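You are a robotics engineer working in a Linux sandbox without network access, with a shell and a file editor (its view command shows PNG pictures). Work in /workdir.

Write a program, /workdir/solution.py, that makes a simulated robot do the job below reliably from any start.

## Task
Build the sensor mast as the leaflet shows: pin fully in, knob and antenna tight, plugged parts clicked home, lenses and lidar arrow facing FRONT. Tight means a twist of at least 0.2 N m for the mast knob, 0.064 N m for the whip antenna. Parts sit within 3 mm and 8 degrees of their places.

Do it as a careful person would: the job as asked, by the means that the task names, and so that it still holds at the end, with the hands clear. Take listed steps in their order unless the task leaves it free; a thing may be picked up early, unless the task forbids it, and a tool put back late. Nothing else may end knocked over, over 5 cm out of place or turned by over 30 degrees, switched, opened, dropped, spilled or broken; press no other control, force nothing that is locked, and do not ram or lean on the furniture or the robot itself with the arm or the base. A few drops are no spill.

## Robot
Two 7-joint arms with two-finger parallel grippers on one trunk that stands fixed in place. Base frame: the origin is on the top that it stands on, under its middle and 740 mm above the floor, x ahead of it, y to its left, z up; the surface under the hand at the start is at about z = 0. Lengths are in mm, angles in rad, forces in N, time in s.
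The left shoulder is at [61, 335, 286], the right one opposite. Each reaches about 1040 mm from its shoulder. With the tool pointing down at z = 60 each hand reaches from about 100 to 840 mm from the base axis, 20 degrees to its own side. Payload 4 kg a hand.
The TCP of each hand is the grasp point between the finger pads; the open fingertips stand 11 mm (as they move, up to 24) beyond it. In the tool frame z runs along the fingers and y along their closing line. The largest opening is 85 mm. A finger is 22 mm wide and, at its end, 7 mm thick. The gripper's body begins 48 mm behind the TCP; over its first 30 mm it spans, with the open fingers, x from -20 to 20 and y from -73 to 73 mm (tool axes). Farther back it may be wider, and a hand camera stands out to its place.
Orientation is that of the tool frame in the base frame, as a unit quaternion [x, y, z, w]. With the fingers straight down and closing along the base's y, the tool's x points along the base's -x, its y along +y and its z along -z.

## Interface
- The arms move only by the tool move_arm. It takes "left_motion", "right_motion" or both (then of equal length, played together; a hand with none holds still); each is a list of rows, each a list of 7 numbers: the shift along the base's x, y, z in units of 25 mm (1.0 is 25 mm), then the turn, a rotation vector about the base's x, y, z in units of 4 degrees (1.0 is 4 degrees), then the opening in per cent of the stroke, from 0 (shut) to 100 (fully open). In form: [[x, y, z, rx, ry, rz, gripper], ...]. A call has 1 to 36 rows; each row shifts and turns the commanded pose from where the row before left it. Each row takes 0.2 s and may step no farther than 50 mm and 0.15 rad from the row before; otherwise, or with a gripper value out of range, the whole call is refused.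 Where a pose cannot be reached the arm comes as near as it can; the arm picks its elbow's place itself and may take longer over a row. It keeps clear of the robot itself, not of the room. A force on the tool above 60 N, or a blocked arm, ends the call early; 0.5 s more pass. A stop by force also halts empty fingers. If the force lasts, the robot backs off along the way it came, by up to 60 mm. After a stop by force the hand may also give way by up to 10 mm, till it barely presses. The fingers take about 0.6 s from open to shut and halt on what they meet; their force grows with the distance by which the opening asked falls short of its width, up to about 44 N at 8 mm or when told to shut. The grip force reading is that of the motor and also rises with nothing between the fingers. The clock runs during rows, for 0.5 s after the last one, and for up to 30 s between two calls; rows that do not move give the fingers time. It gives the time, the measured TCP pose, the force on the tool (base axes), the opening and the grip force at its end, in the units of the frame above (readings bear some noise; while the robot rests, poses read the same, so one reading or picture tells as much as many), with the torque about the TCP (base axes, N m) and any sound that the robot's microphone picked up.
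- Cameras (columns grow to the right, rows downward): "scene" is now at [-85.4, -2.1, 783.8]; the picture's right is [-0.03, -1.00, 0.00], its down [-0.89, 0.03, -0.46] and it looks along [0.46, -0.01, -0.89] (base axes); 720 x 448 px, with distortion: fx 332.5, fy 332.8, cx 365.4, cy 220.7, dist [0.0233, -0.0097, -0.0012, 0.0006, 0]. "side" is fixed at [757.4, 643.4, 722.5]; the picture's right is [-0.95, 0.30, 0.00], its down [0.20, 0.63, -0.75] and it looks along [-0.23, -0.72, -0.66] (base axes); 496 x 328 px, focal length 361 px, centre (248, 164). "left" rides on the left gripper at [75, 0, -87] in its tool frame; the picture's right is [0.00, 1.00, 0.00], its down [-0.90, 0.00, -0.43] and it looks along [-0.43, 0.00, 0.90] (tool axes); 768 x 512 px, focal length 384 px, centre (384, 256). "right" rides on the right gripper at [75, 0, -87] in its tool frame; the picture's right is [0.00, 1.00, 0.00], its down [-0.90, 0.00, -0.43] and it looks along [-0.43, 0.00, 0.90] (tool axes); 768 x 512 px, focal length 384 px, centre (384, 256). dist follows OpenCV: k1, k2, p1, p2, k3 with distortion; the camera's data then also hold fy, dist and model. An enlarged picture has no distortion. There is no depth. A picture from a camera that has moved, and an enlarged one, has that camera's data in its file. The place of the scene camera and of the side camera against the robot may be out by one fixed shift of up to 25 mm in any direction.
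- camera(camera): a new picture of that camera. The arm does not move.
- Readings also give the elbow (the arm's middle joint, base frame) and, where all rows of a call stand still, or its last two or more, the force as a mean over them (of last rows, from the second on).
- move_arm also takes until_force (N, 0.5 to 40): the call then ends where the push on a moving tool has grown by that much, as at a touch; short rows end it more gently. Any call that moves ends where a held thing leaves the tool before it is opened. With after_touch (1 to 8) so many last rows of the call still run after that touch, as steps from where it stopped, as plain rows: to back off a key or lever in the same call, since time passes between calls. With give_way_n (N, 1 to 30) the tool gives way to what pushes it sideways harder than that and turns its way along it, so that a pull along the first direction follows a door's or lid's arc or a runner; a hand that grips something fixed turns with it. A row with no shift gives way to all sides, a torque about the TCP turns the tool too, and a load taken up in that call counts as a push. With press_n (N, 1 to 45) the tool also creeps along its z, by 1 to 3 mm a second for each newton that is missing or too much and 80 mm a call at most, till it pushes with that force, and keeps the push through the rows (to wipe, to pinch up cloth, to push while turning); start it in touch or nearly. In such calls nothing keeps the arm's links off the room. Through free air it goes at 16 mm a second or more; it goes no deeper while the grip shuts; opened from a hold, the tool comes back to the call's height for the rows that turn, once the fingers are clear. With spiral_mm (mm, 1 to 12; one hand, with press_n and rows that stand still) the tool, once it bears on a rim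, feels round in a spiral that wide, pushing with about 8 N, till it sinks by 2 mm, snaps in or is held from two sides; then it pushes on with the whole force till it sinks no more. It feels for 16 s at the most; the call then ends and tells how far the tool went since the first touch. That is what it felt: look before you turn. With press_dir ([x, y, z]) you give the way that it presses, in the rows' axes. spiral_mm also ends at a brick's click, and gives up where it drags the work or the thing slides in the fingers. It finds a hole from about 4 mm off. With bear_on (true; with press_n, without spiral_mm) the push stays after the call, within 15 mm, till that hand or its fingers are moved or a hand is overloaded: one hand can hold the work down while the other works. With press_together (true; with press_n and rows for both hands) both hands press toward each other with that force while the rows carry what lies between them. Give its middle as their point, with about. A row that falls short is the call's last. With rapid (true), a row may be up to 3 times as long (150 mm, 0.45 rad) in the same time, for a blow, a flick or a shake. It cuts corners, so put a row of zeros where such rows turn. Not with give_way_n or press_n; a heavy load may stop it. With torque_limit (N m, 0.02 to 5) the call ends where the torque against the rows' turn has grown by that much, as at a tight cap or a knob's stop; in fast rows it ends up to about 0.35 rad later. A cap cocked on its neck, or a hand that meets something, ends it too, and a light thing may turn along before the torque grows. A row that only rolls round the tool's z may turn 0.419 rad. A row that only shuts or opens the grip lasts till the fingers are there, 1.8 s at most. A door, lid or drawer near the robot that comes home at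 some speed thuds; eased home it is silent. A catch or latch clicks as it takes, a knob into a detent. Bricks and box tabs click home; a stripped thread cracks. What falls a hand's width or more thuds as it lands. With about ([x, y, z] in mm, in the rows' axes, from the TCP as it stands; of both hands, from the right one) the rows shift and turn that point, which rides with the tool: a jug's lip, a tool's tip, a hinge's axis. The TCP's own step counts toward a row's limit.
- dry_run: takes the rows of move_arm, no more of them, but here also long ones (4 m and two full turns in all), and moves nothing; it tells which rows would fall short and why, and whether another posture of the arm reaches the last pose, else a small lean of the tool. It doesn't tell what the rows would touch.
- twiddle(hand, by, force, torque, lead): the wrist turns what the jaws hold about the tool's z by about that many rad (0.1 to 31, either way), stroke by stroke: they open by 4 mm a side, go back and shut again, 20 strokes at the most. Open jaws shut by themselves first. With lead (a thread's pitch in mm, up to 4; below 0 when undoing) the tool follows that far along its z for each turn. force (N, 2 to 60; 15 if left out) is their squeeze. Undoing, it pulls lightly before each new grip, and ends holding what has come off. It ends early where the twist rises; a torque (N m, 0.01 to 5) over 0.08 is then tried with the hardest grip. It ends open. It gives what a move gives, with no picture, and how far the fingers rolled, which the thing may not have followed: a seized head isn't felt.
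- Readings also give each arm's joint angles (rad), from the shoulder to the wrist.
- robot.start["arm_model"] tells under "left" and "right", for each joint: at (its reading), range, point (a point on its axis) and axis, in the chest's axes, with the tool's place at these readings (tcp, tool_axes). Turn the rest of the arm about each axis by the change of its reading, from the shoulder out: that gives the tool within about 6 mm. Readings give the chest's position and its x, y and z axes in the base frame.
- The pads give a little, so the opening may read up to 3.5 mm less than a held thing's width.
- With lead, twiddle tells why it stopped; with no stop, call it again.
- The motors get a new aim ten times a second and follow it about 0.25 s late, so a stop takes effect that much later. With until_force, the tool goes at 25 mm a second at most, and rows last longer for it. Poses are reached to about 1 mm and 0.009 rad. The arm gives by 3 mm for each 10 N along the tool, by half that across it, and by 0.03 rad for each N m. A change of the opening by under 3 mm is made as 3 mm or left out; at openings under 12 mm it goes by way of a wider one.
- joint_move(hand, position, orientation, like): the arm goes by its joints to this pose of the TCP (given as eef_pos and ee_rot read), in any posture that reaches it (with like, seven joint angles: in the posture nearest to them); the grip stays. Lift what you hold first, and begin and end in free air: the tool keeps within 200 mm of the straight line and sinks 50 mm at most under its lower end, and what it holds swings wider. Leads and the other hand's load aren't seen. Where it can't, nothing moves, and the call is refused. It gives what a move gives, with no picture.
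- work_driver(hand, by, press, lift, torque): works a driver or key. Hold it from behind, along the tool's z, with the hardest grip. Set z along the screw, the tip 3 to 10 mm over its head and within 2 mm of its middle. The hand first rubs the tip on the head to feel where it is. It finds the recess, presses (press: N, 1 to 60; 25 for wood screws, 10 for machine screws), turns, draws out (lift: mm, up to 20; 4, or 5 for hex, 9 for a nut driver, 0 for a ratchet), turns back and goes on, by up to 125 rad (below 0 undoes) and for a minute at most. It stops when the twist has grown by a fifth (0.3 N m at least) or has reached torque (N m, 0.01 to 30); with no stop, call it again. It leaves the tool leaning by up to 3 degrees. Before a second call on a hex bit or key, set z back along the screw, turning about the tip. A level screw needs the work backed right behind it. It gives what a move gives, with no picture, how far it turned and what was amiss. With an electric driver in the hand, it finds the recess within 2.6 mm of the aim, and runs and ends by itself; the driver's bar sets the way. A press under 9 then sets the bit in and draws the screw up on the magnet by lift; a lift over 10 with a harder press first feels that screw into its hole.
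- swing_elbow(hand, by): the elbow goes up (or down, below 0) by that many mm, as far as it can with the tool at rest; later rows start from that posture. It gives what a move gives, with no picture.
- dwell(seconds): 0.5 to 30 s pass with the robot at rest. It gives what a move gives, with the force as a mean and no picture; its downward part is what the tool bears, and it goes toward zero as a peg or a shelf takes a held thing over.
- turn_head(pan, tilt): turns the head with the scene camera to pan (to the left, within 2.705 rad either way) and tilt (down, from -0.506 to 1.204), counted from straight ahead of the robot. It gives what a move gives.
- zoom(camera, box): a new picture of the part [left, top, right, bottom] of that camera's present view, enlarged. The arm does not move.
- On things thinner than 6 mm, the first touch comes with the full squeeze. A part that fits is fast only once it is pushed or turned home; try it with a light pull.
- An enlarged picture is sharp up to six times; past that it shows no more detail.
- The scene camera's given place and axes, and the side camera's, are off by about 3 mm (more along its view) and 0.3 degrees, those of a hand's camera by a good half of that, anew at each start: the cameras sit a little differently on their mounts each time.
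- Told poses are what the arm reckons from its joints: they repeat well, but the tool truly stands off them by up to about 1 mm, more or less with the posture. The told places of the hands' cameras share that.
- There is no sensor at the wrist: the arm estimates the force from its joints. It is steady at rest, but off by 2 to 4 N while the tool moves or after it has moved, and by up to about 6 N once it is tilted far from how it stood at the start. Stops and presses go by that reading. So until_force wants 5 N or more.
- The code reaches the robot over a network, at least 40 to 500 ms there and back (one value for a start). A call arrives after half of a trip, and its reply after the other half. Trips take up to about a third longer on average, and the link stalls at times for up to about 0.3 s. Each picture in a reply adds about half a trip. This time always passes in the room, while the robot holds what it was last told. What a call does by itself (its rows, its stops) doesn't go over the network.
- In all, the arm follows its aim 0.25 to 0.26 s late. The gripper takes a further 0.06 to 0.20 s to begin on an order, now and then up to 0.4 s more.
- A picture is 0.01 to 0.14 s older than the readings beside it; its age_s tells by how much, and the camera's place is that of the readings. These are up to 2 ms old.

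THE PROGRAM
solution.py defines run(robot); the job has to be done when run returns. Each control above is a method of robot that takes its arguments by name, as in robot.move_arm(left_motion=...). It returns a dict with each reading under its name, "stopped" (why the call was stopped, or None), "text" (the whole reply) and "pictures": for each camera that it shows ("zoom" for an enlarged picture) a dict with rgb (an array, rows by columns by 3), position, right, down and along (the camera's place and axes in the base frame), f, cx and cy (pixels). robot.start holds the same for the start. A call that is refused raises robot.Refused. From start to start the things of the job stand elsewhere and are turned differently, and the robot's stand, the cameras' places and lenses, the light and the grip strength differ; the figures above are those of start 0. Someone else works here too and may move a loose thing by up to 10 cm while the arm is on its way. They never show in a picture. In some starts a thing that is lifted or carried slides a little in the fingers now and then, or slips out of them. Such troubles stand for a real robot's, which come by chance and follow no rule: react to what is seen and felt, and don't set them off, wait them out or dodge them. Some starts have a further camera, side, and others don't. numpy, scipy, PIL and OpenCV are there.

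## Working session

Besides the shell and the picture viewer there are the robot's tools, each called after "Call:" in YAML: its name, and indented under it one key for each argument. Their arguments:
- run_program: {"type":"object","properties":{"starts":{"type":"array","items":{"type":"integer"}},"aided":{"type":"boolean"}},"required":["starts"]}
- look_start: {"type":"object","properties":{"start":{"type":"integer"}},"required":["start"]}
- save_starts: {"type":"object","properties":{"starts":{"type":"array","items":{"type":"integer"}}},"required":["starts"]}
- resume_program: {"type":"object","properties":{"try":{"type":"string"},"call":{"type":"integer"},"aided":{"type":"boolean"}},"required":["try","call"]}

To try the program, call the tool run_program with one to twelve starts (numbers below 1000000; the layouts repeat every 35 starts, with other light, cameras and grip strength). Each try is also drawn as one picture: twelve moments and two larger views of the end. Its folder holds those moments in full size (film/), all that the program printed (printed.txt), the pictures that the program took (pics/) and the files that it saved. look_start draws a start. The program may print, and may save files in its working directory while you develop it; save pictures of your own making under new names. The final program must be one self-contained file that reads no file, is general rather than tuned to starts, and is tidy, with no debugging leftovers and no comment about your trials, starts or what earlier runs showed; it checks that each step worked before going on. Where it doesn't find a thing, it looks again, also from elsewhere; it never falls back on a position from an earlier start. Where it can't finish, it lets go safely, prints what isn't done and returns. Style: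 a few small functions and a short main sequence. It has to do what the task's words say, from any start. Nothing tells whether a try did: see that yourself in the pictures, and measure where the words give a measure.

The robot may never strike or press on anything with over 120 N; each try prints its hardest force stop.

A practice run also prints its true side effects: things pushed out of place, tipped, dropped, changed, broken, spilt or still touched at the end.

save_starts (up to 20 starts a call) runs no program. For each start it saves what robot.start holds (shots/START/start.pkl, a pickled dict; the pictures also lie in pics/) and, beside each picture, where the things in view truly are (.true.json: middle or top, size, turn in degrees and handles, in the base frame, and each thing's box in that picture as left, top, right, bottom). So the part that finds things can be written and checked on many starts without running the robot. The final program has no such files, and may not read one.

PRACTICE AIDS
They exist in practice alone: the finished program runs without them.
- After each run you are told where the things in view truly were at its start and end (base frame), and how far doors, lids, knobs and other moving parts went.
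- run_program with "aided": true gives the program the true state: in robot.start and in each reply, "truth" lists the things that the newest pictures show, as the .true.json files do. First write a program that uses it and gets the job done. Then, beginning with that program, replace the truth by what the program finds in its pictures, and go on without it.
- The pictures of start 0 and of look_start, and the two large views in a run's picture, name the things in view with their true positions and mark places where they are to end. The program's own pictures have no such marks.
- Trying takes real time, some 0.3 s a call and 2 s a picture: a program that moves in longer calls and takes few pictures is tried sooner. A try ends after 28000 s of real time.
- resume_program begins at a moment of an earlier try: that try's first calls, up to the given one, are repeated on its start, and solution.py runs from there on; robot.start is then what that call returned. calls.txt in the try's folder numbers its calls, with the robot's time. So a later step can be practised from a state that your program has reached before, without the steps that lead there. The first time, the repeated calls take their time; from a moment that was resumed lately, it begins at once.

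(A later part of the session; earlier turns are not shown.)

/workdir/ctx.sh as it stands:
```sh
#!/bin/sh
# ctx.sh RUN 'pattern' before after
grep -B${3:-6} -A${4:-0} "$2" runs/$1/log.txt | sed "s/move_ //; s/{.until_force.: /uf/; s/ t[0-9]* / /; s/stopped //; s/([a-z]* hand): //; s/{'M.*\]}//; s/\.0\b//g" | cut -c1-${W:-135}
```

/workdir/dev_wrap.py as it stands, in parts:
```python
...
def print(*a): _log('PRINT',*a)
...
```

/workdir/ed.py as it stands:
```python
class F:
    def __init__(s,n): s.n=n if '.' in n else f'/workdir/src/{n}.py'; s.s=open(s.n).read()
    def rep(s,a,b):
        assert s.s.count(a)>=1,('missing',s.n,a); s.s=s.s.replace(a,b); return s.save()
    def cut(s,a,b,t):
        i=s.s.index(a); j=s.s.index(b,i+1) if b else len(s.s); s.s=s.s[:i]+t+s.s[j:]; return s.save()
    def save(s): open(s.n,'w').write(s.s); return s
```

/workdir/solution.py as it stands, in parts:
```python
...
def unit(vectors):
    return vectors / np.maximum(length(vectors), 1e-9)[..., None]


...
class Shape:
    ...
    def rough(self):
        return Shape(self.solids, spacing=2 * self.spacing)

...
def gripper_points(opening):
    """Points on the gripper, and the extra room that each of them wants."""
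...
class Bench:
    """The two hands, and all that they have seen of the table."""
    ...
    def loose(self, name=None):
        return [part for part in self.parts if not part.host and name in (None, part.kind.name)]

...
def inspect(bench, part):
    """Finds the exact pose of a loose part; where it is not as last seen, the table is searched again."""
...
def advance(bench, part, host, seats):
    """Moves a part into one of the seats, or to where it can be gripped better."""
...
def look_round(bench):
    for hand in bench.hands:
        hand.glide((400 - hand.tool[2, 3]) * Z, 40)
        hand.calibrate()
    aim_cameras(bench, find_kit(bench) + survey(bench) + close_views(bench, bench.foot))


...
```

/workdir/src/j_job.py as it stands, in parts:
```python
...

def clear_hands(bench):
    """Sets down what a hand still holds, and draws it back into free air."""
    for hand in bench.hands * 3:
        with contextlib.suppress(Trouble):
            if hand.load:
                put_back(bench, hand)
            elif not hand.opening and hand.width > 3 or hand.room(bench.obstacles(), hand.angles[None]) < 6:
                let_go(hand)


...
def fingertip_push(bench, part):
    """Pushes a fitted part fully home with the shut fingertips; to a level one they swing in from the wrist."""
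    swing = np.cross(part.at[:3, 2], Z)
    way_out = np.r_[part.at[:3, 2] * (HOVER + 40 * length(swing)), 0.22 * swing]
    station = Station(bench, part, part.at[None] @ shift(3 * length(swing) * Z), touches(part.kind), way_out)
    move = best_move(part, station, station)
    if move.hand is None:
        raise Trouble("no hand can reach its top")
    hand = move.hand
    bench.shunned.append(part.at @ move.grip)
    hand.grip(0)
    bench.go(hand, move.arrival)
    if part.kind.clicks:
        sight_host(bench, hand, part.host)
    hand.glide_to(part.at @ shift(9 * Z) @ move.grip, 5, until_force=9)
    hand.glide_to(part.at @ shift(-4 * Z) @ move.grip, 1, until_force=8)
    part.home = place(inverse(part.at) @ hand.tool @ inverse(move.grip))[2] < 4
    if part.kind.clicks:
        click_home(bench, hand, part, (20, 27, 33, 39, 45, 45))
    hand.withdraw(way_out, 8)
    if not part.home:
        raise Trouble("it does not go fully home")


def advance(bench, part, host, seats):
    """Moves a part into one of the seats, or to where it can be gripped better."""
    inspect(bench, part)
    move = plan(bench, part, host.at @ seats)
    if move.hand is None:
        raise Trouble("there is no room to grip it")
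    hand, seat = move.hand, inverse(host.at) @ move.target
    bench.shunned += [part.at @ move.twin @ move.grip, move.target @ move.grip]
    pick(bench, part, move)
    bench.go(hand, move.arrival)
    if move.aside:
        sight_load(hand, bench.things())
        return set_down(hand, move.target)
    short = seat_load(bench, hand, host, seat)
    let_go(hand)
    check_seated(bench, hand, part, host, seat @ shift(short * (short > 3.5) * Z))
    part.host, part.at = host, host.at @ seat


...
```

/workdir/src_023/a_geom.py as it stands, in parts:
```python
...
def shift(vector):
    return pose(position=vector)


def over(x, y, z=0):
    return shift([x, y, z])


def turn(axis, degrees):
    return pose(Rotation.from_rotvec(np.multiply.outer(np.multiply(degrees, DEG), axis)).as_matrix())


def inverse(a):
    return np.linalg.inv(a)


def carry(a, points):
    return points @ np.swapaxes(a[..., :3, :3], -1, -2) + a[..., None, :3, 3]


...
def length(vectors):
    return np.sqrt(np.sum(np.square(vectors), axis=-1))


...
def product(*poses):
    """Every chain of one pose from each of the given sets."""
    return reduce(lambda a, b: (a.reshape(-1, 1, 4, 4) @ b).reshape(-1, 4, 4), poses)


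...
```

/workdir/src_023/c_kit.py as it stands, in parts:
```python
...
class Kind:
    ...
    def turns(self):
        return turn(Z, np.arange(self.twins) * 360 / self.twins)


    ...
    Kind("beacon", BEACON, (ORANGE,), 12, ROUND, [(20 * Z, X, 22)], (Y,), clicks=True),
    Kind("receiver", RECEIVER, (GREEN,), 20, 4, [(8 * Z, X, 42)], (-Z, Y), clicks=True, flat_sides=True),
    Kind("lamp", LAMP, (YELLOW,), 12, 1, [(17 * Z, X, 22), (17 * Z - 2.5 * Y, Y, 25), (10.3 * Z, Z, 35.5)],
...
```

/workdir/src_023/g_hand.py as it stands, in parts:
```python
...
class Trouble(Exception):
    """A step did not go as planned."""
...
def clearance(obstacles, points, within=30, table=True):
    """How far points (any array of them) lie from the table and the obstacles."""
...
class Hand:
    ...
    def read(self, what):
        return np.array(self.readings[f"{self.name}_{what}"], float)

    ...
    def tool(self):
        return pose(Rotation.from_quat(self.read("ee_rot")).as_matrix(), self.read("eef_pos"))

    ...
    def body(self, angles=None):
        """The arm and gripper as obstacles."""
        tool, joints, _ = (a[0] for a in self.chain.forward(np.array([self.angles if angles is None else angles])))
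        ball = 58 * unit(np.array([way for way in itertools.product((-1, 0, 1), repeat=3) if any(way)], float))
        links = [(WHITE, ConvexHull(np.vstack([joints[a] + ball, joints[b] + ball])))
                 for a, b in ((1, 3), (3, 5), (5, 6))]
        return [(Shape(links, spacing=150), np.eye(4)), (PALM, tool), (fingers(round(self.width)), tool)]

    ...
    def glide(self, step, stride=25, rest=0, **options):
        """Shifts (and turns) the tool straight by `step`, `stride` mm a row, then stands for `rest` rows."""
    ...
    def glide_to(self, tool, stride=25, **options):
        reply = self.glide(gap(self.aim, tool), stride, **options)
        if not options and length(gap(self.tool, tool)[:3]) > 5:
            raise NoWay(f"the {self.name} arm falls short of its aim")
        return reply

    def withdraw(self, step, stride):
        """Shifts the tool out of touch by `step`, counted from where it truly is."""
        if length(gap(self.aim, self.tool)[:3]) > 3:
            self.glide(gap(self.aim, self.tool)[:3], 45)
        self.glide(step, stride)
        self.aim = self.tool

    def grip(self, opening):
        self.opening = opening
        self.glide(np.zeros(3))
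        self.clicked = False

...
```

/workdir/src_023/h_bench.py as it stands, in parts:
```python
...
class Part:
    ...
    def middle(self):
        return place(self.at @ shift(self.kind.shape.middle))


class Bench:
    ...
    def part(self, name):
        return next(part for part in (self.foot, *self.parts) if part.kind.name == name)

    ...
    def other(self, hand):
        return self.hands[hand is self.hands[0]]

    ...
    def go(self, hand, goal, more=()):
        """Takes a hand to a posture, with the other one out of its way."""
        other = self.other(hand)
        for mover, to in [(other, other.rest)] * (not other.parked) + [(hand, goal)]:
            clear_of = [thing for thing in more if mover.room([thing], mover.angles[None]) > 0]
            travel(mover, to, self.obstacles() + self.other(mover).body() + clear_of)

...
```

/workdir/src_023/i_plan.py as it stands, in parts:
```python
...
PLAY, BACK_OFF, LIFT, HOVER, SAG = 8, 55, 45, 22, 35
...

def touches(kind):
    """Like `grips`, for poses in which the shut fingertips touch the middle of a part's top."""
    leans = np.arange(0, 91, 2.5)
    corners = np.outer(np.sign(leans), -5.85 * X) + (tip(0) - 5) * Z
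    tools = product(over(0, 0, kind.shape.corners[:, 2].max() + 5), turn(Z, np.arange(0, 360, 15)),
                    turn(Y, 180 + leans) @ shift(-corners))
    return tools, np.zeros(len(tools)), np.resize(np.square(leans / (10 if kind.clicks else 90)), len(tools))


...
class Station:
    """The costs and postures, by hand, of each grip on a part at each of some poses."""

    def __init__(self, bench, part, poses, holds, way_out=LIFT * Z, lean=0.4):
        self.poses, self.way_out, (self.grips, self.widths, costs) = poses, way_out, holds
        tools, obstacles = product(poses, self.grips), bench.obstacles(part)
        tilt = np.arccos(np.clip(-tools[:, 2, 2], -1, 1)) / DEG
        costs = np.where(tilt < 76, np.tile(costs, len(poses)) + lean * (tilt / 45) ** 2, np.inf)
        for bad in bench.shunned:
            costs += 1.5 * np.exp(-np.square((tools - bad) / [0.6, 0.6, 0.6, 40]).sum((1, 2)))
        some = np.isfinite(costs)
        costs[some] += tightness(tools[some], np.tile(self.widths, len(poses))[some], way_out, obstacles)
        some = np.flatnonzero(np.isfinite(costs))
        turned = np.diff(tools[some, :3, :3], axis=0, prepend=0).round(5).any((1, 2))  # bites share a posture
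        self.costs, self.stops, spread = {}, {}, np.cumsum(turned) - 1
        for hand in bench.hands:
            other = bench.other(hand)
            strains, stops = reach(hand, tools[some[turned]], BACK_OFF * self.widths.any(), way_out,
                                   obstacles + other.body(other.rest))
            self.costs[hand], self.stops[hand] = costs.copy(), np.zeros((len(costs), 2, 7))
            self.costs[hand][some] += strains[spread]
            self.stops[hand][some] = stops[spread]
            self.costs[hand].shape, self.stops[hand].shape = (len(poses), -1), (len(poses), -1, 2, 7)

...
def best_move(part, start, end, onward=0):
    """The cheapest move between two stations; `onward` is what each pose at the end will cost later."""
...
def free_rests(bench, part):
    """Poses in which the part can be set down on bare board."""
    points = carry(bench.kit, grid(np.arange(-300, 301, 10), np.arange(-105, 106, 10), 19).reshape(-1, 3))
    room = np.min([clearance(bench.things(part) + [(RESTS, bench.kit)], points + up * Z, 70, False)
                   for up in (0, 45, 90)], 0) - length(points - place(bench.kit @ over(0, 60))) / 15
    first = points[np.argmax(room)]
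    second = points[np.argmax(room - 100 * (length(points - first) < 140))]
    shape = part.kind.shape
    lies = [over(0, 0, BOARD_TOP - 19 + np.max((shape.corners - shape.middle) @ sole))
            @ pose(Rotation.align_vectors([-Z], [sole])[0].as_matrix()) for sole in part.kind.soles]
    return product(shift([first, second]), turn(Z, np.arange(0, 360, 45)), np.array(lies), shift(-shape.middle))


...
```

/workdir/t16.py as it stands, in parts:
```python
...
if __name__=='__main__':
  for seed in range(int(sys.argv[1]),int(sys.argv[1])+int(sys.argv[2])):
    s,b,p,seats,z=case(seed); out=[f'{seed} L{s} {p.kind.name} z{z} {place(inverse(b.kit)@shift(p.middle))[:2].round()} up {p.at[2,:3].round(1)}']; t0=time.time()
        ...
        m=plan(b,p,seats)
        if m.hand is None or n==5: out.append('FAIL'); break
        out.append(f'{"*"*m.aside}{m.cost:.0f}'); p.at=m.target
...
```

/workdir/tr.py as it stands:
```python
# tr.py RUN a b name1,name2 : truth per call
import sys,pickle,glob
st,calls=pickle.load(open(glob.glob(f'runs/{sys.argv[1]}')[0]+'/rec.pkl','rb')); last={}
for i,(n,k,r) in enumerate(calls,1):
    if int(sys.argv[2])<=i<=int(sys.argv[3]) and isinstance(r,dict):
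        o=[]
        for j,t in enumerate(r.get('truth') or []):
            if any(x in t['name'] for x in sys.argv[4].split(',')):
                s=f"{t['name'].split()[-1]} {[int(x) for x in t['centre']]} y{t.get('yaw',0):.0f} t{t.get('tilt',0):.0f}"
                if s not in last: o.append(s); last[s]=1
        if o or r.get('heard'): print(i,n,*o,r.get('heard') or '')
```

```bash
cd /workdir && cat src/a_geom.py | sed -n '1,90p' | grep -n "^def \|^import\|^from\|^[A-Z]" ; cat > e2.py <<'E'
from ed import F
F('c_kit').rep('''4, [(8 * Z, X, 42)], (-Z, Y), clicks=True, flat_sides=True),''','''4, [(8 * Z, X, 42), (5.3 * Z, Z, 25.5, 1)],
         (-Z, Y), clicks=True, flat_sides=True),''')
F('i_plan').rep('''def touches(kind):
    """Like `grips`, for poses in which the shut fingertips touch the middle of a part's top."""''','''def touches(height, easy_lean):
    """Like `grips`, for poses in which the shut fingertips touch the z axis from above, at a height."""''').rep('''    tools = product(over(0, 0, kind.shape.corners[:, 2].max() + 5), turn(Z, np.arange(0, 360, 15)),
                    turn(Y, 180 + leans) @ shift(-corners))
    return tools, np.zeros(len(tools)), np.resize(np.square(leans / (10 if kind.clicks else 90)), len(tools))
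''','''    tools = product(over(0, 0, height + 5), turn(Z, np.arange(0, 360, 15)), turn(Y, 180 + leans) @ shift(-corners))
    return tools, np.zeros(len(tools)), np.resize(np.square(leans / easy_lean), len(tools))
''').rep("holds, way_out=LIFT * Z, lean=0.4):","holds, way_out=LIFT * Z, lean=0.4, back_off=BACK_OFF):").rep('''tools[some[turned]], BACK_OFF * self.widths.any(), way_out,
                                   obstacles + other.body(other.rest))''','''tools[some[turned]], back_off, way_out, obstacles + other.body(other.rest))''').rep('''    shape = part.kind.shape
    lies =''','''    shape, soles = part.kind.shape, list(part.kind.soles)
    if np.min(np.dot(soles, part.at[2, :3] @ part.kind.turns[:, :3, :3].T)) > -0.95:
        soles.append(-part.at[2, :3])
    lies =''').rep("for sole in part.kind.soles]","for sole in soles]")
s=open('src/i_plan.py').read().rstrip('\n')+'''


def plan_drag(bench, part):
    """A touch on the top of a hemmed-in part, and the shift that draws it to where there is most room."""
    skin, obstacles = carry(part.at, part.kind.shape.skin), bench.obstacles(part)
    top, floor = skin[skin[:, 2] > skin[:, 2].max() - 1.5].mean(0), skin[:, 2].min()
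    headings = turn(Z, np.arange(0, 360, 15))[:, :3, 0]
    funnel = np.vstack([(part.kind.shape.radius + out) * headings + [*part.middle[:2], floor + up]
                        for out, up in ((0, 4), (15, 4), (15, 45), (0, 90), (50, 90))])
    steps = np.vstack([30 * headings, 55 * headings])
    room = (clearance(obstacles, funnel + steps[:, None]) > 0).mean(1)
    way = np.linspace(skin + 2 * Z, skin + 2 * Z + steps[:, None], 8, axis=1)[:, 1:]
    free = (clearance(obstacles, way, 5).min((1, 2)) > -1) & (carry(inverse(bench.kit), top + 1.5 * steps)[:, 1] > -150)
    for step in steps[free][np.argsort(-room[free])][:10]:
        station = Station(bench, part, shift(top[None]), touches(0, 40), step)
        move = best_move(part, station, station)
        if move.hand:
            return move, step
    raise Trouble("there is no room to grip it")


'''
open('src/i_plan.py','w').write(s)
F('j_job').rep('''    station = Station(bench, part, part.at[None] @ shift(3 * length(swing) * Z), touches(part.kind), way_out)
''','''    holds = touches(part.kind.shape.corners[:, 2].max(), 10 if part.kind.clicks else 90)
    station = Station(bench, part, part.at[None] @ shift(3 * length(swing) * Z), holds, way_out, back_off=0)
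''').rep('''        raise Trouble("there is no room to grip it")
''','''        return drag(bench, part)
''').rep('''def clear_hands(bench):''','''def drag(bench, part):
    """Draws a part into the open, with the shut fingertips pressing lightly on its top."""
    move, step = plan_drag(bench, part)
    hand = move.hand
    hand.grip(0)
    bench.go(hand, move.approach)
    hand.glide_to(move.target @ shift(6 * Z) @ move.grip, 5, until_force=9)
    hand.glide(-10 * Z, 1, until_force=6)
    hand.glide(-2 * Z)
    hand.glide(step, 3, until_force=14)
    hand.withdraw(5 * Z - BACK_OFF * hand.tool[:3, 2], 8)
    part.at = shift(step) @ part.at


def clear_hands(bench):''')
E
python e2.py; export OMP_NUM_THREADS=1; sed -i "s/if m.hand is None or n==5: out.append('FAIL'); break/if n==5: out.append('FAIL'); break\n        if m.hand is None:\n            try: m,st=plan_drag(b,p)\n            except Trouble: out.append('FAIL'); break\n            out.append(f'drag{(st@b.kit[:3,:3])[:2].round()}t{np.arccos(-m.grip[2,2])\/DEG:.0f}'); p.at=shift(st)@p.at; continue/; s/for seed in range(int(sys.argv\[1\]),int(sys.argv\[1\])+int(sys.argv\[2\])):/for seed in (range(int(sys.argv[1]),int(sys.argv[1])+int(sys.argv[2])) if len(sys.argv)==3 else map(int,sys.argv[1:])):/" t16.py; (timeout 560 python t16.py 142 144 145 151 170 178 180 206 > o1.txt 2>&1 & timeout 560 python t16.py 207 209 210 215 226 229 234 > o2.txt 2>&1; wait); cat o1.txt o2.txt
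```

```text
2:import contextlib
3:import itertools
4:from dataclasses import dataclass
5:from functools import cached_property, lru_cache, reduce
7:import cv2
8:import numpy as np
9:from scipy.spatial import ConvexHull
10:from scipy.spatial.transform import Rotation
14:X, Y, Z = np.eye(3)
15:DEG = np.pi / 180
18:def pose(rotation=np.eye(3), position=(0, 0, 0)):
24:def shift(vector):
28:def over(x, y, z=0):
32:def turn(axis, degrees):
36:def inverse(a):
40:def carry(a, points):
44:def place(a):
48:def length(vectors):
52:def unit(vectors):
56:def between(points, low, high):
61:def gap(a, b):
68:def nudge(a, step):
75:def product(*poses):
80:def grid(xs, ys, z=0):
84:LEANS = turn(Z, np.arange(120) * 137.508) @ turn(Y, np.arccos(np.linspace(1, -1, 120)) / DEG)
85:DIRECTIONS = LEANS[:, :3, 2]
142 L0 mast z11 [-47. -74.] up [1. 0. 0.] drag[ 28. -48.]t5 3 28s
144 L10 lamp z11 [177. -55.] up [ 0.   0.5 -0.9] *21 *16 *7 3 44s
145 L18 receiver z11 [96. 35.] up [-0.  0. -1.] drag[ 21. -21.]t47 *19 *12 *7 4 133s
151 L25 lidar z26 [-42.  34.] up [0. 0. 1.] FAIL 36s
170 L27 lamp z11 [-29. -97.] up [0.  0.8 0.6] *5 1 4s
178 L19 lamp z114 [74. 13.] up [-0.  0. -1.] *12 *9 4 27s
180 L8 beacon z11 [146.  42.] up [ 1.  -0.1 -0. ] drag[-30.   0.]t30 drag[ -0. -30.]t40 drag[ -0. -30.]t22 *18 *8 FAIL 35s
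206 L18 camera z11 [-101.  -20.] up [0.  0.6 0.8] drag[-29.   8.]t55 5 30s
207 L3 knob z26 [-49.  25.] up [-0.8 -0.6  0. ] drag[-0. 55.]t75 *10 *5 1 26s
209 L24 knob z26 [-46.  -6.] up [ 0.5 -0.7  0.5] FAIL 13s
210 L9 lamp z11 [-201. -133.] up [0.  0.8 0.6] *5 2 6s
215 L30 camera z11 [-99. -21.] up [ 0.   0.4 -0.9] *20 *14 *6 3 60s
226 L31 lamp z26 [-56.  13.] up [0. 0. 1.] FAIL 27s
229 L18 camera z0 [-386. -103.] up [ 0.   0.4 -0.9] *17 *13 *6 3 64s
234 L15 lamp z11 [171. -82.] up [ 0.   0.5 -0.9] *21 *17 *7 3 43s
```

```bash
cd /workdir && python - <<'E'
from ed import F
F('j_job').rep('''    for _ in range(6):
        advance(''','''    for _ in range(8):
        advance(''')
E
cat build.sh; cat > dev_drag.py <<'E'

def run(robot):
    bench = Bench(robot)
    look_round(bench)
    for part in [p for n in ("receiver", "lamp", "camera", "beacon", "knob", "lidar") for p in bench.loose(n)]:
        try:
            inspect(bench, part)
            a = part.middle
            drag(bench, part)
            b = part.middle
            inspect(bench, part)
            print("DRAG", part.kind.name, "asked", (b - a).round(), "got", (part.middle - a).round())
        except Trouble as t:
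            print("DRAG", part.kind.name, t)
            clear_hands(bench)

E
cat src/*.py dev_drag.py dev_wrap.py > solution.py
```

```text
#!/bin/sh
# build.sh [final]
cd /workdir; if [ "$1" = final ]; then cat src/*.py > solution.py; else cat src/*.py dev_wrap.py > solution.py; fi; python3 -c "compile(open('solution.py').read(),'s','exec')"; wc -l solution.py
```

Call:
run_program:
  starts: [59,46,41]
  aided: true

```text
start 59: the program ran to its end; ended at 364 s after 145 calls; force stops 0; side effects: none; picture: runs/024_start59/film.png
truly, at the start (base frame, mm): square mast middle [595.0, -135.0, 66.0], turned 90.0 degrees; lock pin middle [591.0, 120.0, 28.0], turned 90.0 degrees; sensor deck middle [417.0, -238.0, 30.0], turned 90.0 degrees; mast lidar middle [391.0, 198.0, 36.0], turned -116.0 degrees; mast knob middle [530.0, -135.0, 23.0], turned 90.0 degrees; whip antenna middle [505.0, 290.0, 47.0], turned 90.0 degrees; mast camera middle [524.0, -382.0, 21.0], turned 155.0 degrees; mast camera middle [634.0, 253.0, 26.0], turned 144.0 degrees; head lamp middle [547.0, -275.0, 22.0], turned -138.0 degrees; head lamp middle [315.0, 294.0, 18.0], turned -176.0 degrees; position receiver middle [437.0, 383.0, 14.0], turned -54.0 degrees; status beacon middle [550.0, 253.0, 22.0], turned 176.0 degrees; mast foot middle [495.0, 0.0, 36.0], turned 90.0 degrees; mast kit board middle [500.0, 0.0, 15.0], turned 90.0 degrees; mast leaflet middle [183.0, 25.0, 133.0], turned 97.0 degrees
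truly, at the end (base frame, mm): square mast middle [595.0, -135.0, 66.0], turned 90.0 degrees; lock pin middle [590.0, 119.0, 27.0], turned 88.0 degrees; sensor deck middle [417.0, -238.0, 30.0], turned 90.0 degrees; mast lidar middle [392.0, 204.0, 36.0], turned -107.0 degrees; mast knob middle [530.0, -135.0, 23.0], turned 90.0 degrees; whip antenna middle [505.0, 290.0, 47.0], turned 90.0 degrees; mast camera middle [518.0, -391.0, 22.0], turned 159.0 degrees; mast camera middle [636.0, 253.0, 26.0], turned 138.0 degrees; head lamp middle [545.0, -270.0, 22.0], turned -146.0 degrees; head lamp middle [281.0, 297.0, 11.0], turned 82.0 degrees; position receiver middle [440.0, 386.0, 13.0], turned -54.0 degrees; status beacon middle [557.0, 253.0, 22.0], turned 15.0 degrees; mast foot middle [495.0, 0.0, 36.0], turned 90.0 degrees; mast kit board middle [500.0, 0.0, 15.0], turned 90.0 degrees; mast leaflet middle [183.0, 25.0, 133.0], turned 97.0 degrees; duster middle [356.0, -489.0, 17.0], its own corners [[328.0, -522.0, 1.0], [293.0, -399.0, 4.0], [322.0, -399.0, 1.0], [461.0, -533.0, 2.0]], 33% lying open

start 46: the program ran to its end; ended at 315 s after 153 calls; force stops 0; side effects: none; picture: runs/024_start46/film.png
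truly, at the start (base frame, mm): square mast middle [695.0, -335.0, 66.0], turned 90.0 degrees; lock pin middle [691.0, -80.0, 28.0], turned 90.0 degrees; sensor deck middle [517.0, -438.0, 30.0], turned 90.0 degrees; mast lidar middle [515.0, -25.0, 38.0], turned 90.0 degrees; mast knob middle [640.0, -323.0, 23.0], turned -103.0 degrees; whip antenna middle [605.0, 90.0, 47.0], turned 90.0 degrees; mast camera middle [718.0, -591.0, 21.0], turned -25.0 degrees; mast camera middle [745.0, -10.0, 32.0], turned -49.0 degrees; head lamp middle [639.0, -542.0, 22.0], turned 56.0 degrees; head lamp middle [558.0, 169.0, 19.0], turned 80.0 degrees; position receiver middle [463.0, 183.0, 14.0], turned -154.0 degrees; status beacon middle [506.0, 61.0, 22.0], turned -8.0 degrees; mast foot middle [595.0, -200.0, 36.0], turned 90.0 degrees; mast kit board middle [600.0, -200.0, 15.0], turned 90.0 degrees; mast leaflet middle [287.0, -214.0, 133.0], turned 88.0 degrees; duster middle [456.0, -689.0, 17.0], its own corners [[428.0, -722.0, 1.0], [393.0, -599.0, 4.0], [422.0, -599.0, 1.0], [561.0, -733.0, 2.0]], 33% lying open
truly, at the end (base frame, mm): square mast middle [695.0, -335.0, 66.0], turned 90.0 degrees; lock pin middle [690.0, -81.0, 27.0], turned 88.0 degrees; sensor deck middle [517.0, -438.0, 30.0], turned 90.0 degrees; mast lidar middle [515.0, -24.0, 38.0], turned 89.0 degrees; mast knob middle [642.0, -323.0, 23.0], turned -105.0 degrees; whip antenna middle [605.0, 90.0, 47.0], turned 90.0 degrees; mast camera middle [715.0, -601.0, 16.0], turned -22.0 degrees; mast camera middle [737.0, -19.0, 26.0], turned -42.0 degrees; head lamp middle [639.0, -543.0, 22.0], turned 129.0 degrees; head lamp middle [586.0, 216.0, 11.0], turned 160.0 degrees; position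 receiver middle [463.0, 185.0, 13.0], turned -153.0 degrees; status beacon middle [505.0, 51.0, 22.0], turned -99.0 degrees; mast foot middle [595.0, -200.0, 36.0], turned 90.0 degrees; mast kit board middle [600.0, -200.0, 15.0], turned 90.0 degrees; mast leaflet middle [287.0, -214.0, 133.0], turned 88.0 degrees

start 41: the program ran to its end; ended at 385 s after 173 calls; force stops 0; side effects: none; picture: runs/024_start41/film.png
truly, at the start (base frame, mm): square mast middle [635.0, 295.0, 66.0], turned -180.0 degrees; lock pin middle [380.0, 291.0, 28.0], turned -180.0 degrees; sensor deck middle [738.0, 117.0, 30.0], turned -180.0 degrees; mast lidar middle [367.0, 131.0, 36.0], turned 155.0 degrees; mast knob middle [650.0, 246.0, 23.0], turned -15.0 degrees; whip antenna middle [210.0, 205.0, 47.0], turned -180.0 degrees; mast camera middle [779.0, 266.0, 32.0], turned -170.0 degrees; mast camera middle [273.0, 199.0, 32.0], turned 177.0 degrees; head lamp middle [747.0, 328.0, 22.0], turned 84.0 degrees; head lamp middle [173.0, 56.0, 22.0], turned -21.0 degrees; position receiver middle [294.0, 262.0, 24.0], turned -21.0 degrees; status beacon middle [107.0, 154.0, 11.0], turned -175.0 degrees; mast leaflet middle [421.0, -89.0, 133.0], turned -178.0 degrees; mast foot middle [500.0, 195.0, 36.0], turned -180.0 degrees; mast kit board middle [500.0, 200.0, 15.0], turned -180.0 degrees
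truly, at the end (base frame, mm): square mast middle [635.0, 295.0, 66.0], turned -180.0 degrees; lock pin middle [381.0, 291.0, 27.0], turned 178.0 degrees; sensor deck middle [738.0, 117.0, 30.0], turned -180.0 degrees; mast lidar middle [367.0, 131.0, 36.0], turned 156.0 degrees; mast knob middle [661.0, 237.0, 24.0], turned 2.0 degrees; whip antenna middle [210.0, 205.0, 47.0], turned -180.0 degrees; mast camera middle [794.0, 268.0, 33.0], turned -172.0 degrees; mast camera middle [275.0, 210.0, 26.0], turned 167.0 degrees; head lamp middle [755.0, 330.0, 22.0], turned 34.0 degrees; head lamp middle [173.0, 56.0, 22.0], turned -56.0 degrees; position receiver middle [300.0, 261.0, 25.0], turned -15.0 degrees; status beacon middle [106.0, 162.0, 11.0], turned 97.0 degrees; mast leaflet middle [421.0, -89.0, 133.0], turned -178.0 degrees; mast foot middle [500.0, 195.0, 36.0], turned -180.0 degrees; mast kit board middle [500.0, 200.0, 15.0], turned -180.0 degrees
```

```bash
cd /workdir && grep -h "DRAG" runs/024_start*/log.txt | cut -c12-90; grep -v "joint\|fit" runs/024_start41/log.txt | sed -n '4,22p' | cut -c1-150
```

```text
receiver asked [29.  8.  0.] got [ 6. -2.  1.]
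lamp asked [29.  8.  0.] got [8. 2. 0.]
lamp asked [30.  0.  0.] got [0. 0. 0.]
camera asked [30.  0.  0.] got [ 1. 12. -6.]
camera asked [30.  0.  0.] got [16.  2.  1.]
beacon asked [-15.  26.   0.] got [-1.  8. -1.]
knob asked [ 21. -21.   0.] got [11. -9.  1.]
lidar asked [ 28. -48.   0.] got [-0. -1. -1.]
receiver asked [21. 21.  0.] got [-1.  2. -1.]
lamp asked [ 0. 30.  0.] got [27. 46. -8.]
lamp asked [ 0. 30.  0.] got [ 0. -1.  0.]
camera asked [ -8. -29.   0.] got [-8. -9. -6.]
camera asked [  0. -30.   0.] got [ -4. -10.  -5.]
beacon asked [-15. -26.   0.] got [ -1. -11.  -0.]
knob asked [-29.   8.   0.] got [ 2. -0. -0.]
lidar asked [  0. -55.   0.] got [0. 1. 0.]
receiver asked [21. 21.  0.] got [ 3.  3. -0.]
lamp asked [-29.   8.   0.] got [-33.   3.  -8.]
lamp asked [-8. 29.  0.] got [-2.  6.  0.]
camera asked [  8. -29.   0.] got [ 3.  3. -2.]
camera asked [-15. -26.   0.] got [-6. -9.  2.]
beacon asked [21. 21.  0.] got [ 8. -0.  1.]
knob there is no room to grip it
lidar asked [-39.  39.   0.] got [ 2.  5. -0.]
  #31 t70 r move_ [0.0 0.0 0.0]  p [380.2 -570.4 430.0] F [-0 -1 -1] w 0.0  {'M': [-0.25, -0.74, -1.03]}
  #38 t88 r move_ [1.9 6.9 -48.5] {'until_force': 9} p [293.8 275.0 67.0] F [-1 -0 -1] w 0.0  
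  #39 t91 r move_ [0.0 0.0 -10.0] {'until_force': 6} p [294.2 274.9 62.8] F [-2 -0 0] w 0.0 stopped in row 10 (right hand): touch 
  #40 t92 r move_ [0.0 0.0 -2.0]  p [294.2 274.9 62.8] F [-2 -1 3] w 0.0  
  #41 t95 r move_ [29.0 7.8 0.0] {'until_force': 14} p [323.1 282.6 61.1] F [-1 -0 -0] w 0.0  
  #42 t97 r move_ [-1.7 -6.7 59.6]  p [321.5 276.6 120.4] F [-1 0 -1] w 0.0  
PRINT DRAG receiver asked [29.  8.  0.] got [ 6. -2.  1.]
  #55 t125 l move_ [0.0 0.0 0.0]  p [709.2 280.1 143.1] F [-1 0 0] w 0.0  {'M': [-1.14, 0.4, 0.15]}
  #57 t130 l move_ [9.6 -0.0 -48.2] {'until_force': 9} p [752.3 326.7 62.2] F [0 -0 0] w 0.0  
  #58 t133 l move_ [0.0 0.0 -10.0] {'until_force': 6} p [752.1 326.8 56.8] F [0 -0 0] w 0.0 stopped in row 10 (left hand): touch 
  #59 t134 l move_ [0.0 0.0 -2.0]  p [752.1 326.8 56.8] F [-1 -0 2] w 0.0  
  #60 t136 l move_ [29.0 7.8 0.0] {'until_force': 14} p [782.9 334.7 59.4] F [1 -1 7] w 0.0  
  #61 t137 l move_ [1.8 0.1 4.6]  p [783.1 335.1 59.4] F [0 -0 1] w 0.0  
  #62 t140 l move_ [-9.8 0.1 59.1]  p [773.4 334.5 118.7] F [0 -0 -0] w 0.0  
    TRUTH head lamp [755 330 22] 33.0 90
PRINT DRAG lamp asked [29.  8.  0.] got [8. 2. 0.]
  #74 t165 r move_ [0.0 0.0 0.0]  p [174.4 31.3 159.3] F [-1 -0 -2] w 0.0  {'M': [-0.62, -0.34, -1.8]}
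  #76 t171 r move_ [0.0 0.0 -49.0] {'until_force': 9} p [169.4 53.0 62.6] F [-1 1 -1] w 0.0  
  #77 t174 r move_ [0.0 0.0 -10.0] {'until_force': 6} p [169.3 53.1 56.9] F [0 -1 -1] w 0.0 stopped in row 9 (right hand): touch 
```

```bash
cd /workdir && cat > e3.py <<'E'
from ed import F
s=open('src/i_plan.py').read(); s=s[:s.index('def plan_drag')]+'''def escapes(bench, part):
    """Level shifts that a part is free to make, those that end with the most room around it first."""
    skin, obstacles = carry(part.at, part.kind.shape.rough.skin) + 2 * Z, bench.obstacles(part)
    headings = turn(Z, np.arange(0, 360, 15))[:, :3, 0]
    funnel = np.vstack([(part.kind.shape.radius + out) * headings + [*part.middle[:2], skin[:, 2].min() + up]
                        for out, up in ((0, 2), (15, 2), (15, 45), (0, 90), (50, 90))])
    steps = np.vstack([30 * headings, 55 * headings])
    free = clearance(obstacles, np.linspace(skin, skin + steps[:, None], 8, axis=1)[:, 1:], 5).min((1, 2)) > -2
    steps = steps[free & (carry(inverse(bench.kit), part.middle + 1.5 * steps)[:, 1] > -150)]  # off the table's edge
    return steps[np.argsort((clearance(obstacles, funnel + steps[:, None]) < 0).mean(1))]


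def plan_shove(bench, part):
    """Where the shut fingertips can come down behind a hemmed-in part, and how they push it from there."""
    shape, (tools, widths, costs) = part.kind.shape, touches(0, 40)
    corners = carry(part.at, shape.corners) - part.middle
    for step, depth in itertools.product(escapes(bench, part), (0.6, 0)):
        run_up = unit(step) * (13 - np.min(corners @ unit(step)))
        start = shift(part.middle - run_up + depth * corners[:, 2].min() * Z)
        clear = clearance([(shape, part.at)], carry(start @ tools, gripper_points(0)[0]), 5).min(1) > 2
        holds = tools, widths, np.where(clear, costs + np.abs(tools[:, :3, 0] @ unit(step)), np.inf)
        station = Station(bench, part, start[None], holds, step + 7 * unit(step))
        move = best_move(part, station, station)
        if move.cost < 16:
            return move, station.way_out
    raise Trouble("there is no room to grip it")


'''
open('src/i_plan.py','w').write(s)
s=open('src/j_job.py').read(); a=s.index('def drag('); b=s.index('def clear_hands')
s=s[:a]+'''def shove(bench, part):
    """Pushes a part that leaves no room for a grip into the open."""
    move, step = plan_shove(bench, part)
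    hand = move.hand
    hand.grip(0)
    bench.go(hand, move.approach)
    if not hand.glide_to(move.target @ move.grip, 5, until_force=9)["stopped"]:
        hand.glide(step, 3, until_force=9)
        part.at = shift(step - 7 * unit(step)) @ part.at
    hand.withdraw(-3 * unit(step) - BACK_OFF * hand.tool[:3, 2], 8)


'''+s[b:]
open('src/j_job.py','w').write(s.replace('return drag(bench','return shove(bench'))
E
python e3.py; sed -i 's/plan_drag/plan_shove/' t16.py; sed -i 's/drag(bench, part)/shove(bench, part)/; s/"knob", "lidar"/"knob"/' dev_drag.py; export OMP_NUM_THREADS=1; (timeout 560 python t16.py 142 151 180 206 > o1.txt 2>&1 & timeout 560 python t16.py 207 209 226 145 > o2.txt 2>&1; wait); cat o1.txt o2.txt; cat src/*.py dev_drag.py dev_wrap.py > solution.py
```

```text
142 L0 mast z11 [-47. -74.] up [1. 0. 0.] drag[ 54. -31.]t25 3 33s
151 L25 lidar z26 [-42.  34.] up [0. 0. 1.] drag[18. 32.]t75 drag[-60.  16.]t73 *4 1 94s
180 L8 beacon z11 [146.  42.] up [ 1.  -0.1 -0. ] drag[-37.   0.]t38 drag[ 10. -36.]t47 drag[ -0. -37.]t42 *12 *8 FAIL 36s
206 L18 camera z11 [-101.  -20.] up [0.  0.6 0.8] drag[-19.  32.]t60 13 68s
207 L3 knob z26 [-49.  25.] up [-0.8 -0.6  0. ] drag[-0. 62.]t68 *9 *5 1 29s
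209 L24 knob z26 [-46.  -6.] up [ 0.5 -0.7  0.5] drag[-31.  54.]t70 drag[-0. 37.]t55 *9 *5 1 49s
226 L31 lamp z26 [-56.  13.] up [0. 0. 1.] drag[-10. -36.]t73 drag[  0. -62.]t65 1 60s
145 L18 receiver z11 [96. 35.] up [-0.  0. -1.] drag[ 31. -54.]t52 *17 *12 *7 4 139s
```

Call:
run_program:
  starts: [46,41]
  aided: true

```text
start 46: the program ran to its end; ended at 316 s after 134 calls; force stops 0; side effects: none; picture: runs/025_start46/film.png
truly, at the start (base frame, mm): square mast middle [695.0, -335.0, 66.0], turned 90.0 degrees; lock pin middle [691.0, -80.0, 28.0], turned 90.0 degrees; sensor deck middle [517.0, -438.0, 30.0], turned 90.0 degrees; mast lidar middle [515.0, -25.0, 38.0], turned 90.0 degrees; mast knob middle [640.0, -323.0, 23.0], turned -103.0 degrees; whip antenna middle [605.0, 90.0, 47.0], turned 90.0 degrees; mast camera middle [718.0, -591.0, 21.0], turned -25.0 degrees; mast camera middle [745.0, -10.0, 32.0], turned -49.0 degrees; head lamp middle [639.0, -542.0, 22.0], turned 56.0 degrees; head lamp middle [558.0, 169.0, 19.0], turned 80.0 degrees; position receiver middle [463.0, 183.0, 14.0], turned -154.0 degrees; status beacon middle [506.0, 61.0, 22.0], turned -8.0 degrees; mast foot middle [595.0, -200.0, 36.0], turned 90.0 degrees; mast kit board middle [600.0, -200.0, 15.0], turned 90.0 degrees; mast leaflet middle [287.0, -214.0, 133.0], turned 88.0 degrees; duster middle [456.0, -689.0, 17.0], its own corners [[428.0, -722.0, 1.0], [393.0, -599.0, 4.0], [422.0, -599.0, 1.0], [561.0, -733.0, 2.0]], 33% lying open
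truly, at the end (base frame, mm): square mast middle [695.0, -335.0, 66.0], turned 90.0 degrees; lock pin middle [690.0, -81.0, 27.0], turned 88.0 degrees; sensor deck middle [517.0, -438.0, 30.0], turned 90.0 degrees; mast lidar middle [515.0, -25.0, 38.0], turned 90.0 degrees; mast knob middle [588.0, -298.0, 23.0], turned -101.0 degrees; whip antenna middle [605.0, 90.0, 47.0], turned 90.0 degrees; mast camera middle [709.0, -615.0, 16.0], turned -25.0 degrees; mast camera middle [718.0, 37.0, 31.0], turned 17.0 degrees; head lamp middle [638.0, -514.0, 22.0], turned 145.0 degrees; head lamp middle [558.0, 194.0, 11.0], turned 169.0 degrees; position receiver middle [488.0, 200.0, 14.0], turned -154.0 degrees; status beacon middle [503.0, 51.0, 22.0], turned -101.0 degrees; mast foot middle [595.0, -200.0, 36.0], turned 90.0 degrees; mast kit board middle [600.0, -200.0, 15.0], turned 90.0 degrees; mast leaflet middle [287.0, -214.0, 133.0], turned 88.0 degrees; duster middle [456.0, -689.0, 17.0], its own corners [[428.0, -722.0, 1.0], [393.0, -599.0, 4.0], [422.0, -599.0, 1.0], [561.0, -733.0, 2.0]], 33% lying open

start 41: the program ran to its end; ended at 329 s after 145 calls; force stops 0; side effects: none; picture: runs/025_start41/film.png
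truly, at the start (base frame, mm): square mast middle [635.0, 295.0, 66.0], turned -180.0 degrees; lock pin middle [380.0, 291.0, 28.0], turned -180.0 degrees; sensor deck middle [738.0, 117.0, 30.0], turned -180.0 degrees; mast lidar middle [367.0, 131.0, 36.0], turned 155.0 degrees; mast knob middle [650.0, 246.0, 23.0], turned -15.0 degrees; whip antenna middle [210.0, 205.0, 47.0], turned -180.0 degrees; mast camera middle [779.0, 266.0, 32.0], turned -170.0 degrees; mast camera middle [273.0, 199.0, 32.0], turned 177.0 degrees; head lamp middle [747.0, 328.0, 22.0], turned 84.0 degrees; head lamp middle [173.0, 56.0, 22.0], turned -21.0 degrees; position receiver middle [294.0, 262.0, 24.0], turned -21.0 degrees; status beacon middle [107.0, 154.0, 11.0], turned -175.0 degrees; mast leaflet middle [421.0, -89.0, 133.0], turned -178.0 degrees; mast foot middle [500.0, 195.0, 36.0], turned -180.0 degrees; mast kit board middle [500.0, 200.0, 15.0], turned -180.0 degrees
truly, at the end (base frame, mm): square mast middle [635.0, 295.0, 66.0], turned -180.0 degrees; lock pin middle [381.0, 291.0, 27.0], turned 178.0 degrees; sensor deck middle [755.0, 143.0, 30.0], turned -178.0 degrees; mast lidar middle [367.0, 131.0, 36.0], turned 155.0 degrees; mast knob middle [648.0, 237.0, 23.0], turned -20.0 degrees; whip antenna middle [210.0, 205.0, 47.0], turned -180.0 degrees; mast camera middle [812.0, 265.0, 32.0], turned 179.0 degrees; mast camera middle [270.0, 157.0, 31.0], turned 160.0 degrees; head lamp middle [782.0, 332.0, 22.0], turned 49.0 degrees; head lamp middle [203.0, 48.0, 22.0], turned -62.0 degrees; position receiver middle [321.0, 264.0, 24.0], turned -13.0 degrees; status beacon middle [104.0, 184.0, 11.0], turned 98.0 degrees; mast foot middle [500.0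, 195.0, 36.0], turned -180.0 degrees; mast kit board middle [500.0, 200.0, 15.0], turned -180.0 degrees; mast leaflet middle [421.0, -89.0, 133.0], turned -178.0 degrees; duster middle [989.0, 57.0, 17.0], its own corners [[1022.0, 28.0, 1.0], [899.0, -7.0, 4.0], [899.0, 22.0, 1.0], [1033.0, 162.0, 2.0]], 33% lying open
```

```bash
cd /workdir && grep -h "DRAG" runs/025_start*/log.txt | cut -c12-90; python tr.py 025_start41 0 145 deck | awk '{k=$4" "$5" "$6" "$7" "$8; if(k!=p)print; p=k}'; grep -v "joint\|fit" runs/025_start41/log.txt | tail -9 | cut -c1-150;  grep -v "joint\|fit" runs/025_start46/log.txt | grep -B6 "DRAG beacon" | cut -c1-150
```

```text
receiver asked [29.  8.  0.] got [27.  1.  0.]
lamp asked [30.  0.  0.] got [34.  4.  0.]
lamp asked [30.  0.  0.] got [30. -8. -0.]
camera asked [30.  0.  0.] got [ -5. -47. -11.]
camera asked [30.  0.  0.] got [33. -1.  1.]
beacon asked [-8. 29.  0.] got [-3. 30. -1.]
knob asked [-15. -26.   0.] got [-3. -9.  0.]
receiver asked [21. 21.  0.] got [25. 17.  0.]
lamp asked [ 0. 30.  0.] got [-1. 25. -8.]
lamp asked [ 0. 30.  0.] got [-0. 27.  0.]
camera asked [-39.  39.   0.] got [-27.  47.  -2.]
camera asked [  0. -30.   0.] got [ -9. -24.  -5.]
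beacon asked [-15. -26.   0.] got [ -3. -12.  -1.]
knob asked [-26. -15.   0.] got [-52.  25.  -0.]
1 move_arm deck [738, 117, 30] y-180 t0 
144 joint_move deck [755, 143, 30] y-178 t0 
  #121 t278 r move_ [-9.6 35.7 0.0] {'until_force': 9} p [99.9 160.4 29.7] F [-1 -1 -1] w 0.0  
  #122 t280 r move_ [2.9 -1.6 54.9]  p [102.6 159.1 85.0] F [0 0 -2] w 0.0  
PRINT DRAG beacon asked [-8. 29.  0.] got [-3. 30. -1.]
  #136 t308 l move_ [0.0 0.0 0.0]  p [673.8 285.3 146.3] F [1 -0 -1] w 0.0  {'M': [0.99, -0.53, -1.14]}
  #139 t318 l move_ [0.0 25.4 -48.8] {'until_force': 9} p [663.8 267.5 47.4] F [-1 1 -0] w 0.0  
  #140 t320 l move_ [-18.5 -32.0 0.0] {'until_force': 9} p [654.6 247.2 53.3] F [-1 1 0] w 0.0 stopped in row 11 (left hand): touch 
  #141 t322 l move_ [0.9 -22.8 48.8]  p [655.4 224.2 102.3] F [0 0 -0] w 0.0  
    TRUTH sensor deck [755 143 30] -178.0 0
PRINT DRAG knob asked [-15. -26.   0.] got [-3. -9.  0.]
  #97 t233 r move_ [-8.3 -1.7 54.2]  p [712.7 -590.4 100.0] F [0 0 0] w 0.0  
PRINT DRAG camera asked [  0. -30.   0.] got [ -9. -24.  -5.]
  #108 t254 l move_ [0.0 0.0 0.0]  p [380.0 569.9 429.5] F [1 -3 -1] w 0.0  {'M': [1.09, -3.33, -0.77]}
  #113 t268 l move_ [4.2 -2.4 -54.8] {'until_force': 9} p [523.8 85.7 47.0] F [1 -1 -1] w 0.0  
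  #114 t271 l move_ [-18.5 -32.0 0.0] {'until_force': 9} p [514.1 61.8 52.5] F [1 -1 1] w 0.0 stopped in row 12 (left hand): touch 
  #115 t274 l move_ [-3.5 5.4 54.7]  p [510.7 67.7 107.4] F [3 -2 -2] w 0.0  
PRINT DRAG beacon asked [-15. -26.   0.] got [ -3. -12.  -1.]
```

```bash
cd /workdir && python - <<'E'
from ed import F
F('i_plan').rep("(0.6, 0)):","(0.6, 0.3)):").rep('''        holds = tools, widths, np.where(clear, costs + np.abs(tools[:, :3, 0] @ unit(step)), np.inf)
''','''        edge_on, _, ahead = (unit(step) @ tools[:, :3, :3]).T  # fingers that lean over the part would jam it
        holds = tools, widths, np.where(clear, costs + np.abs(edge_on) + 8 * np.maximum(-ahead, 0), np.inf)
''')
E
./build.sh
./ctx.sh 023_start41 'no free way' 9 12 | cut -c1-150;  ./ctx.sh 022_start57 'does not enter' 38 0 | grep -v "joint" | cut -c1-160
```

```text
1798 solution.py
  #185 l joint   p [208.7 155.5 369.6] F [-1 0 -0] w 30.4  
  #186 l joint   p [129 111.3 338.7] F [-0 0 -1] w 30.4  
  #187 l joint   p [96 183.2 118.1] F [-1 -1 -1] w 30.4  
  #188 l joint   p [45 144.7 60.6] F [-0 -0 0] w 30.4  
   fit73 pick beacon m0.83 n227 d [0.5 0.6 0] [0 -0.2 0] mid [107.3 154.2 11.9] tilt [90]
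  #190 l [13.1 2.4 -10.9]  p [59.1 147.2 49.5] F [-1 0 -0] w 30.4  
  #191 l [26.6 3.9 -22.4] uf14} p [85.2 151.5 27.3] F [-1 -2 -0] w 30.4  
  #192 l [0 0 0]  p [85.3 151.6 27.2] F [-1 -1 0] w 22.1  
  #193 l [0 0 45] uf20} p [85.2 151.6 72.6] F [-1 0 -1] w 22.1  
PRINT beacon: no free way for the left arm
  #194 l [0 0 35] uf15} p [85.3 151.8 107.2] F [-0 -0 -2] w 22.1  
  #195 l [0 0 -68] uf9} p [85.2 151.8 38.3] F [-0 -0 -1] w 22.1  
  #196 l [0 0 -20] uf7} p [85.5 152 26.9] F [-1 -0 0] w 22.1 in row 11 touch 
  #197 l [0 0 0]  p [85.4 152 26.9] F [-1 -0 -0] w 30.4  
  #198 l [-41.9 -6 35.1]  p [43.5 146.1 62.5] F [-1 -0 -1] w 30.4  
    TRUTH status beacon [107 162 11] 98 91
  #199 l joint   p [65.9 164.5 190.1] F [-1 -0 -0] w 30.4  
  #200 l joint   p [150.8 143.5 290.1] F [-2 -0 -0] w 30.4  
  #201 l joint   p [173.2 95.9 377.7] F [-0 -0 -1] w 30.4  
  #202 l joint   p [243.5 115.2 428.9] F [0 -0 -1] w 30.4  
  #203 l joint   p [401.1 145.6 407.3] F [-1 0 0] w 30.4  
  #204 l joint   p [286.4 38.3 395.9] F [-0 1 0] w 30.4  
   fit653 settle beacon m0.71 n462 d [0.3 0.2 0] [-0 0 -0.1] mid [338.9 227.4 23.9] tilt [90]
   fit655 inspect beacon m0.83 n1 d [0.6 -0 3.3] [87.1 10.9 -2.1] mid [338.6 227.2 23.9] tilt [92]
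PLAN beacon cost 3 left  w 22 tilts 42 49 tip [0 3 18] cpu 2.6
  #182 l [0 0 0]  p [379.9 569.9 429.8] F [1 -1 0] w 30.5  
   fit657 pick beacon m0.79 n216 d [2.9 -0 -0.1] [0 -0.2 0] mid [341.5 227.2 23.8] tilt [92]
  #187 l [-10.3 -2.9 -14.8]  p [381.6 235.9 65.3] F [1 -0 -0] w 30.5  
  #188 l [-22.9 -5 -26] uf14} p [358.6 230.7 38.9] F [2 -0 0] w 30.5  
  #189 l [0 0 0]  p [358.2 230.7 38.8] F [2 1 0] w 21.6  
  #190 l [0 0 45] uf20} p [358.7 231 83.5] F [0 0 -0] w 21.6  
   fit658 sight_host deck m0.76 n240 d [-0.3 -0.1 -0.9] [0.1 -0.2 -0.2] mid [482.1 -14.7 109.8] tilt [1]
   fit659 sight_load beacon m0.74 n209 d [-0.1 -1 0.2] [-0.7 0 -0] mid [433.1 9.3 159.6] tilt [1]
   fit695 sight_load beacon m0.70 n1 d [2.8 -0.1 1.9] [0.1 2.4 0.2] mid [433.3 8 157.5] tilt [2]
  #196 l [-0.1 0.5 -18.7]  p [433.6 26 158.1] F [1 2 2] w 21.6  
  #197 l [0.2 0.2 -14] uf9} p [433.5 26.9 150.5] F [2 2 3] w 21.6 in row 5 touch 
  #198 l [-0.4 -0.3 24.4]  p [432.6 25.9 175] F [1 2 1] w 21.6  
   fit696 sight_host deck m0.78 n241 d [0.1 -0.2 0.5] [0 -0.1 0] mid [482.1 -14.9 110.3] tilt [1]
   fit697 sight_load beacon m0.77 n210 d [-0 -0.1 -0] [-0.2 0.1 -0] mid [432.7 9.9 158.3] tilt [1]
   fit733 sight_load beacon m0.78 n1 d [0.1 -0 1] [-0.1 -0.4 0.5] mid [432.7 9.7 157.3] tilt [1]
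  #201 l [0.7 0.1 -16.6]  p [434.2 26 158.1] F [1 2 2] w 21.6  
  #202 l [0.2 0.2 -14] uf9} p [432.9 26.6 150.6] F [2 2 1] w 21.6 in row 5 touch 
  #203 l [0 0 0] {'press_n': 10, 'press_dir': '[-0 -0 -1]', 'spiral_mm': 4} p [432.6 28.4 149.5] F [-3 6 10] w 21.6  
  #204 l [0 0 7]  p [433.8 27.5 152.3] F [2 1 0] w 21.6  
  #205 l [-0.4 -0.4 25.6]  p [433.3 27.6 178.6] F [2 2 1] w 21.6  
   fit734 sight_host deck m0.77 n243 d [0.1 -0.1 -0.4] [0 -0.1 -0.1] mid [482.2 -15 109.9] tilt [1]
   fit735 sight_load beacon m0.76 n210 d [-0 -0 -0] [-0 0.1 -0] mid [433.3 11.3 162.1] tilt [1]
   fit771 sight_load beacon m0.78 n1 d [0.1 -0 1.6] [-0 -0.8 0.3] mid [433.4 11 160.5] tilt [1]
  #208 l [0 -1.6 -20.7]  p [433.7 25 157.4] F [3 2 2] w 21.6  
  #209 l [0.3 0.2 -14] uf9} p [433.8 25.8 155.8] F [2 2 0] w 21.6 in row 4 touch 
  #210 l [0 0 0] {'press_n': 10, 'press_dir': '[-0 -0 -1]', 'spiral_mm': 4} p [429.5 28.5 149.1] F [16 2 6] w 21.3  
  #211 l [0 0 7]  p [427.3 28.8 152.2] F [14 3 -2] w 21.6  
    TRUTH lock pin [498 9 42] 138 91
  #212 l [-0.5 -0.4 25.5]  p [417.2 24.4 177.8] F [2 2 1] w 21.6  
PRINT beacon: it does not enter its seat
```

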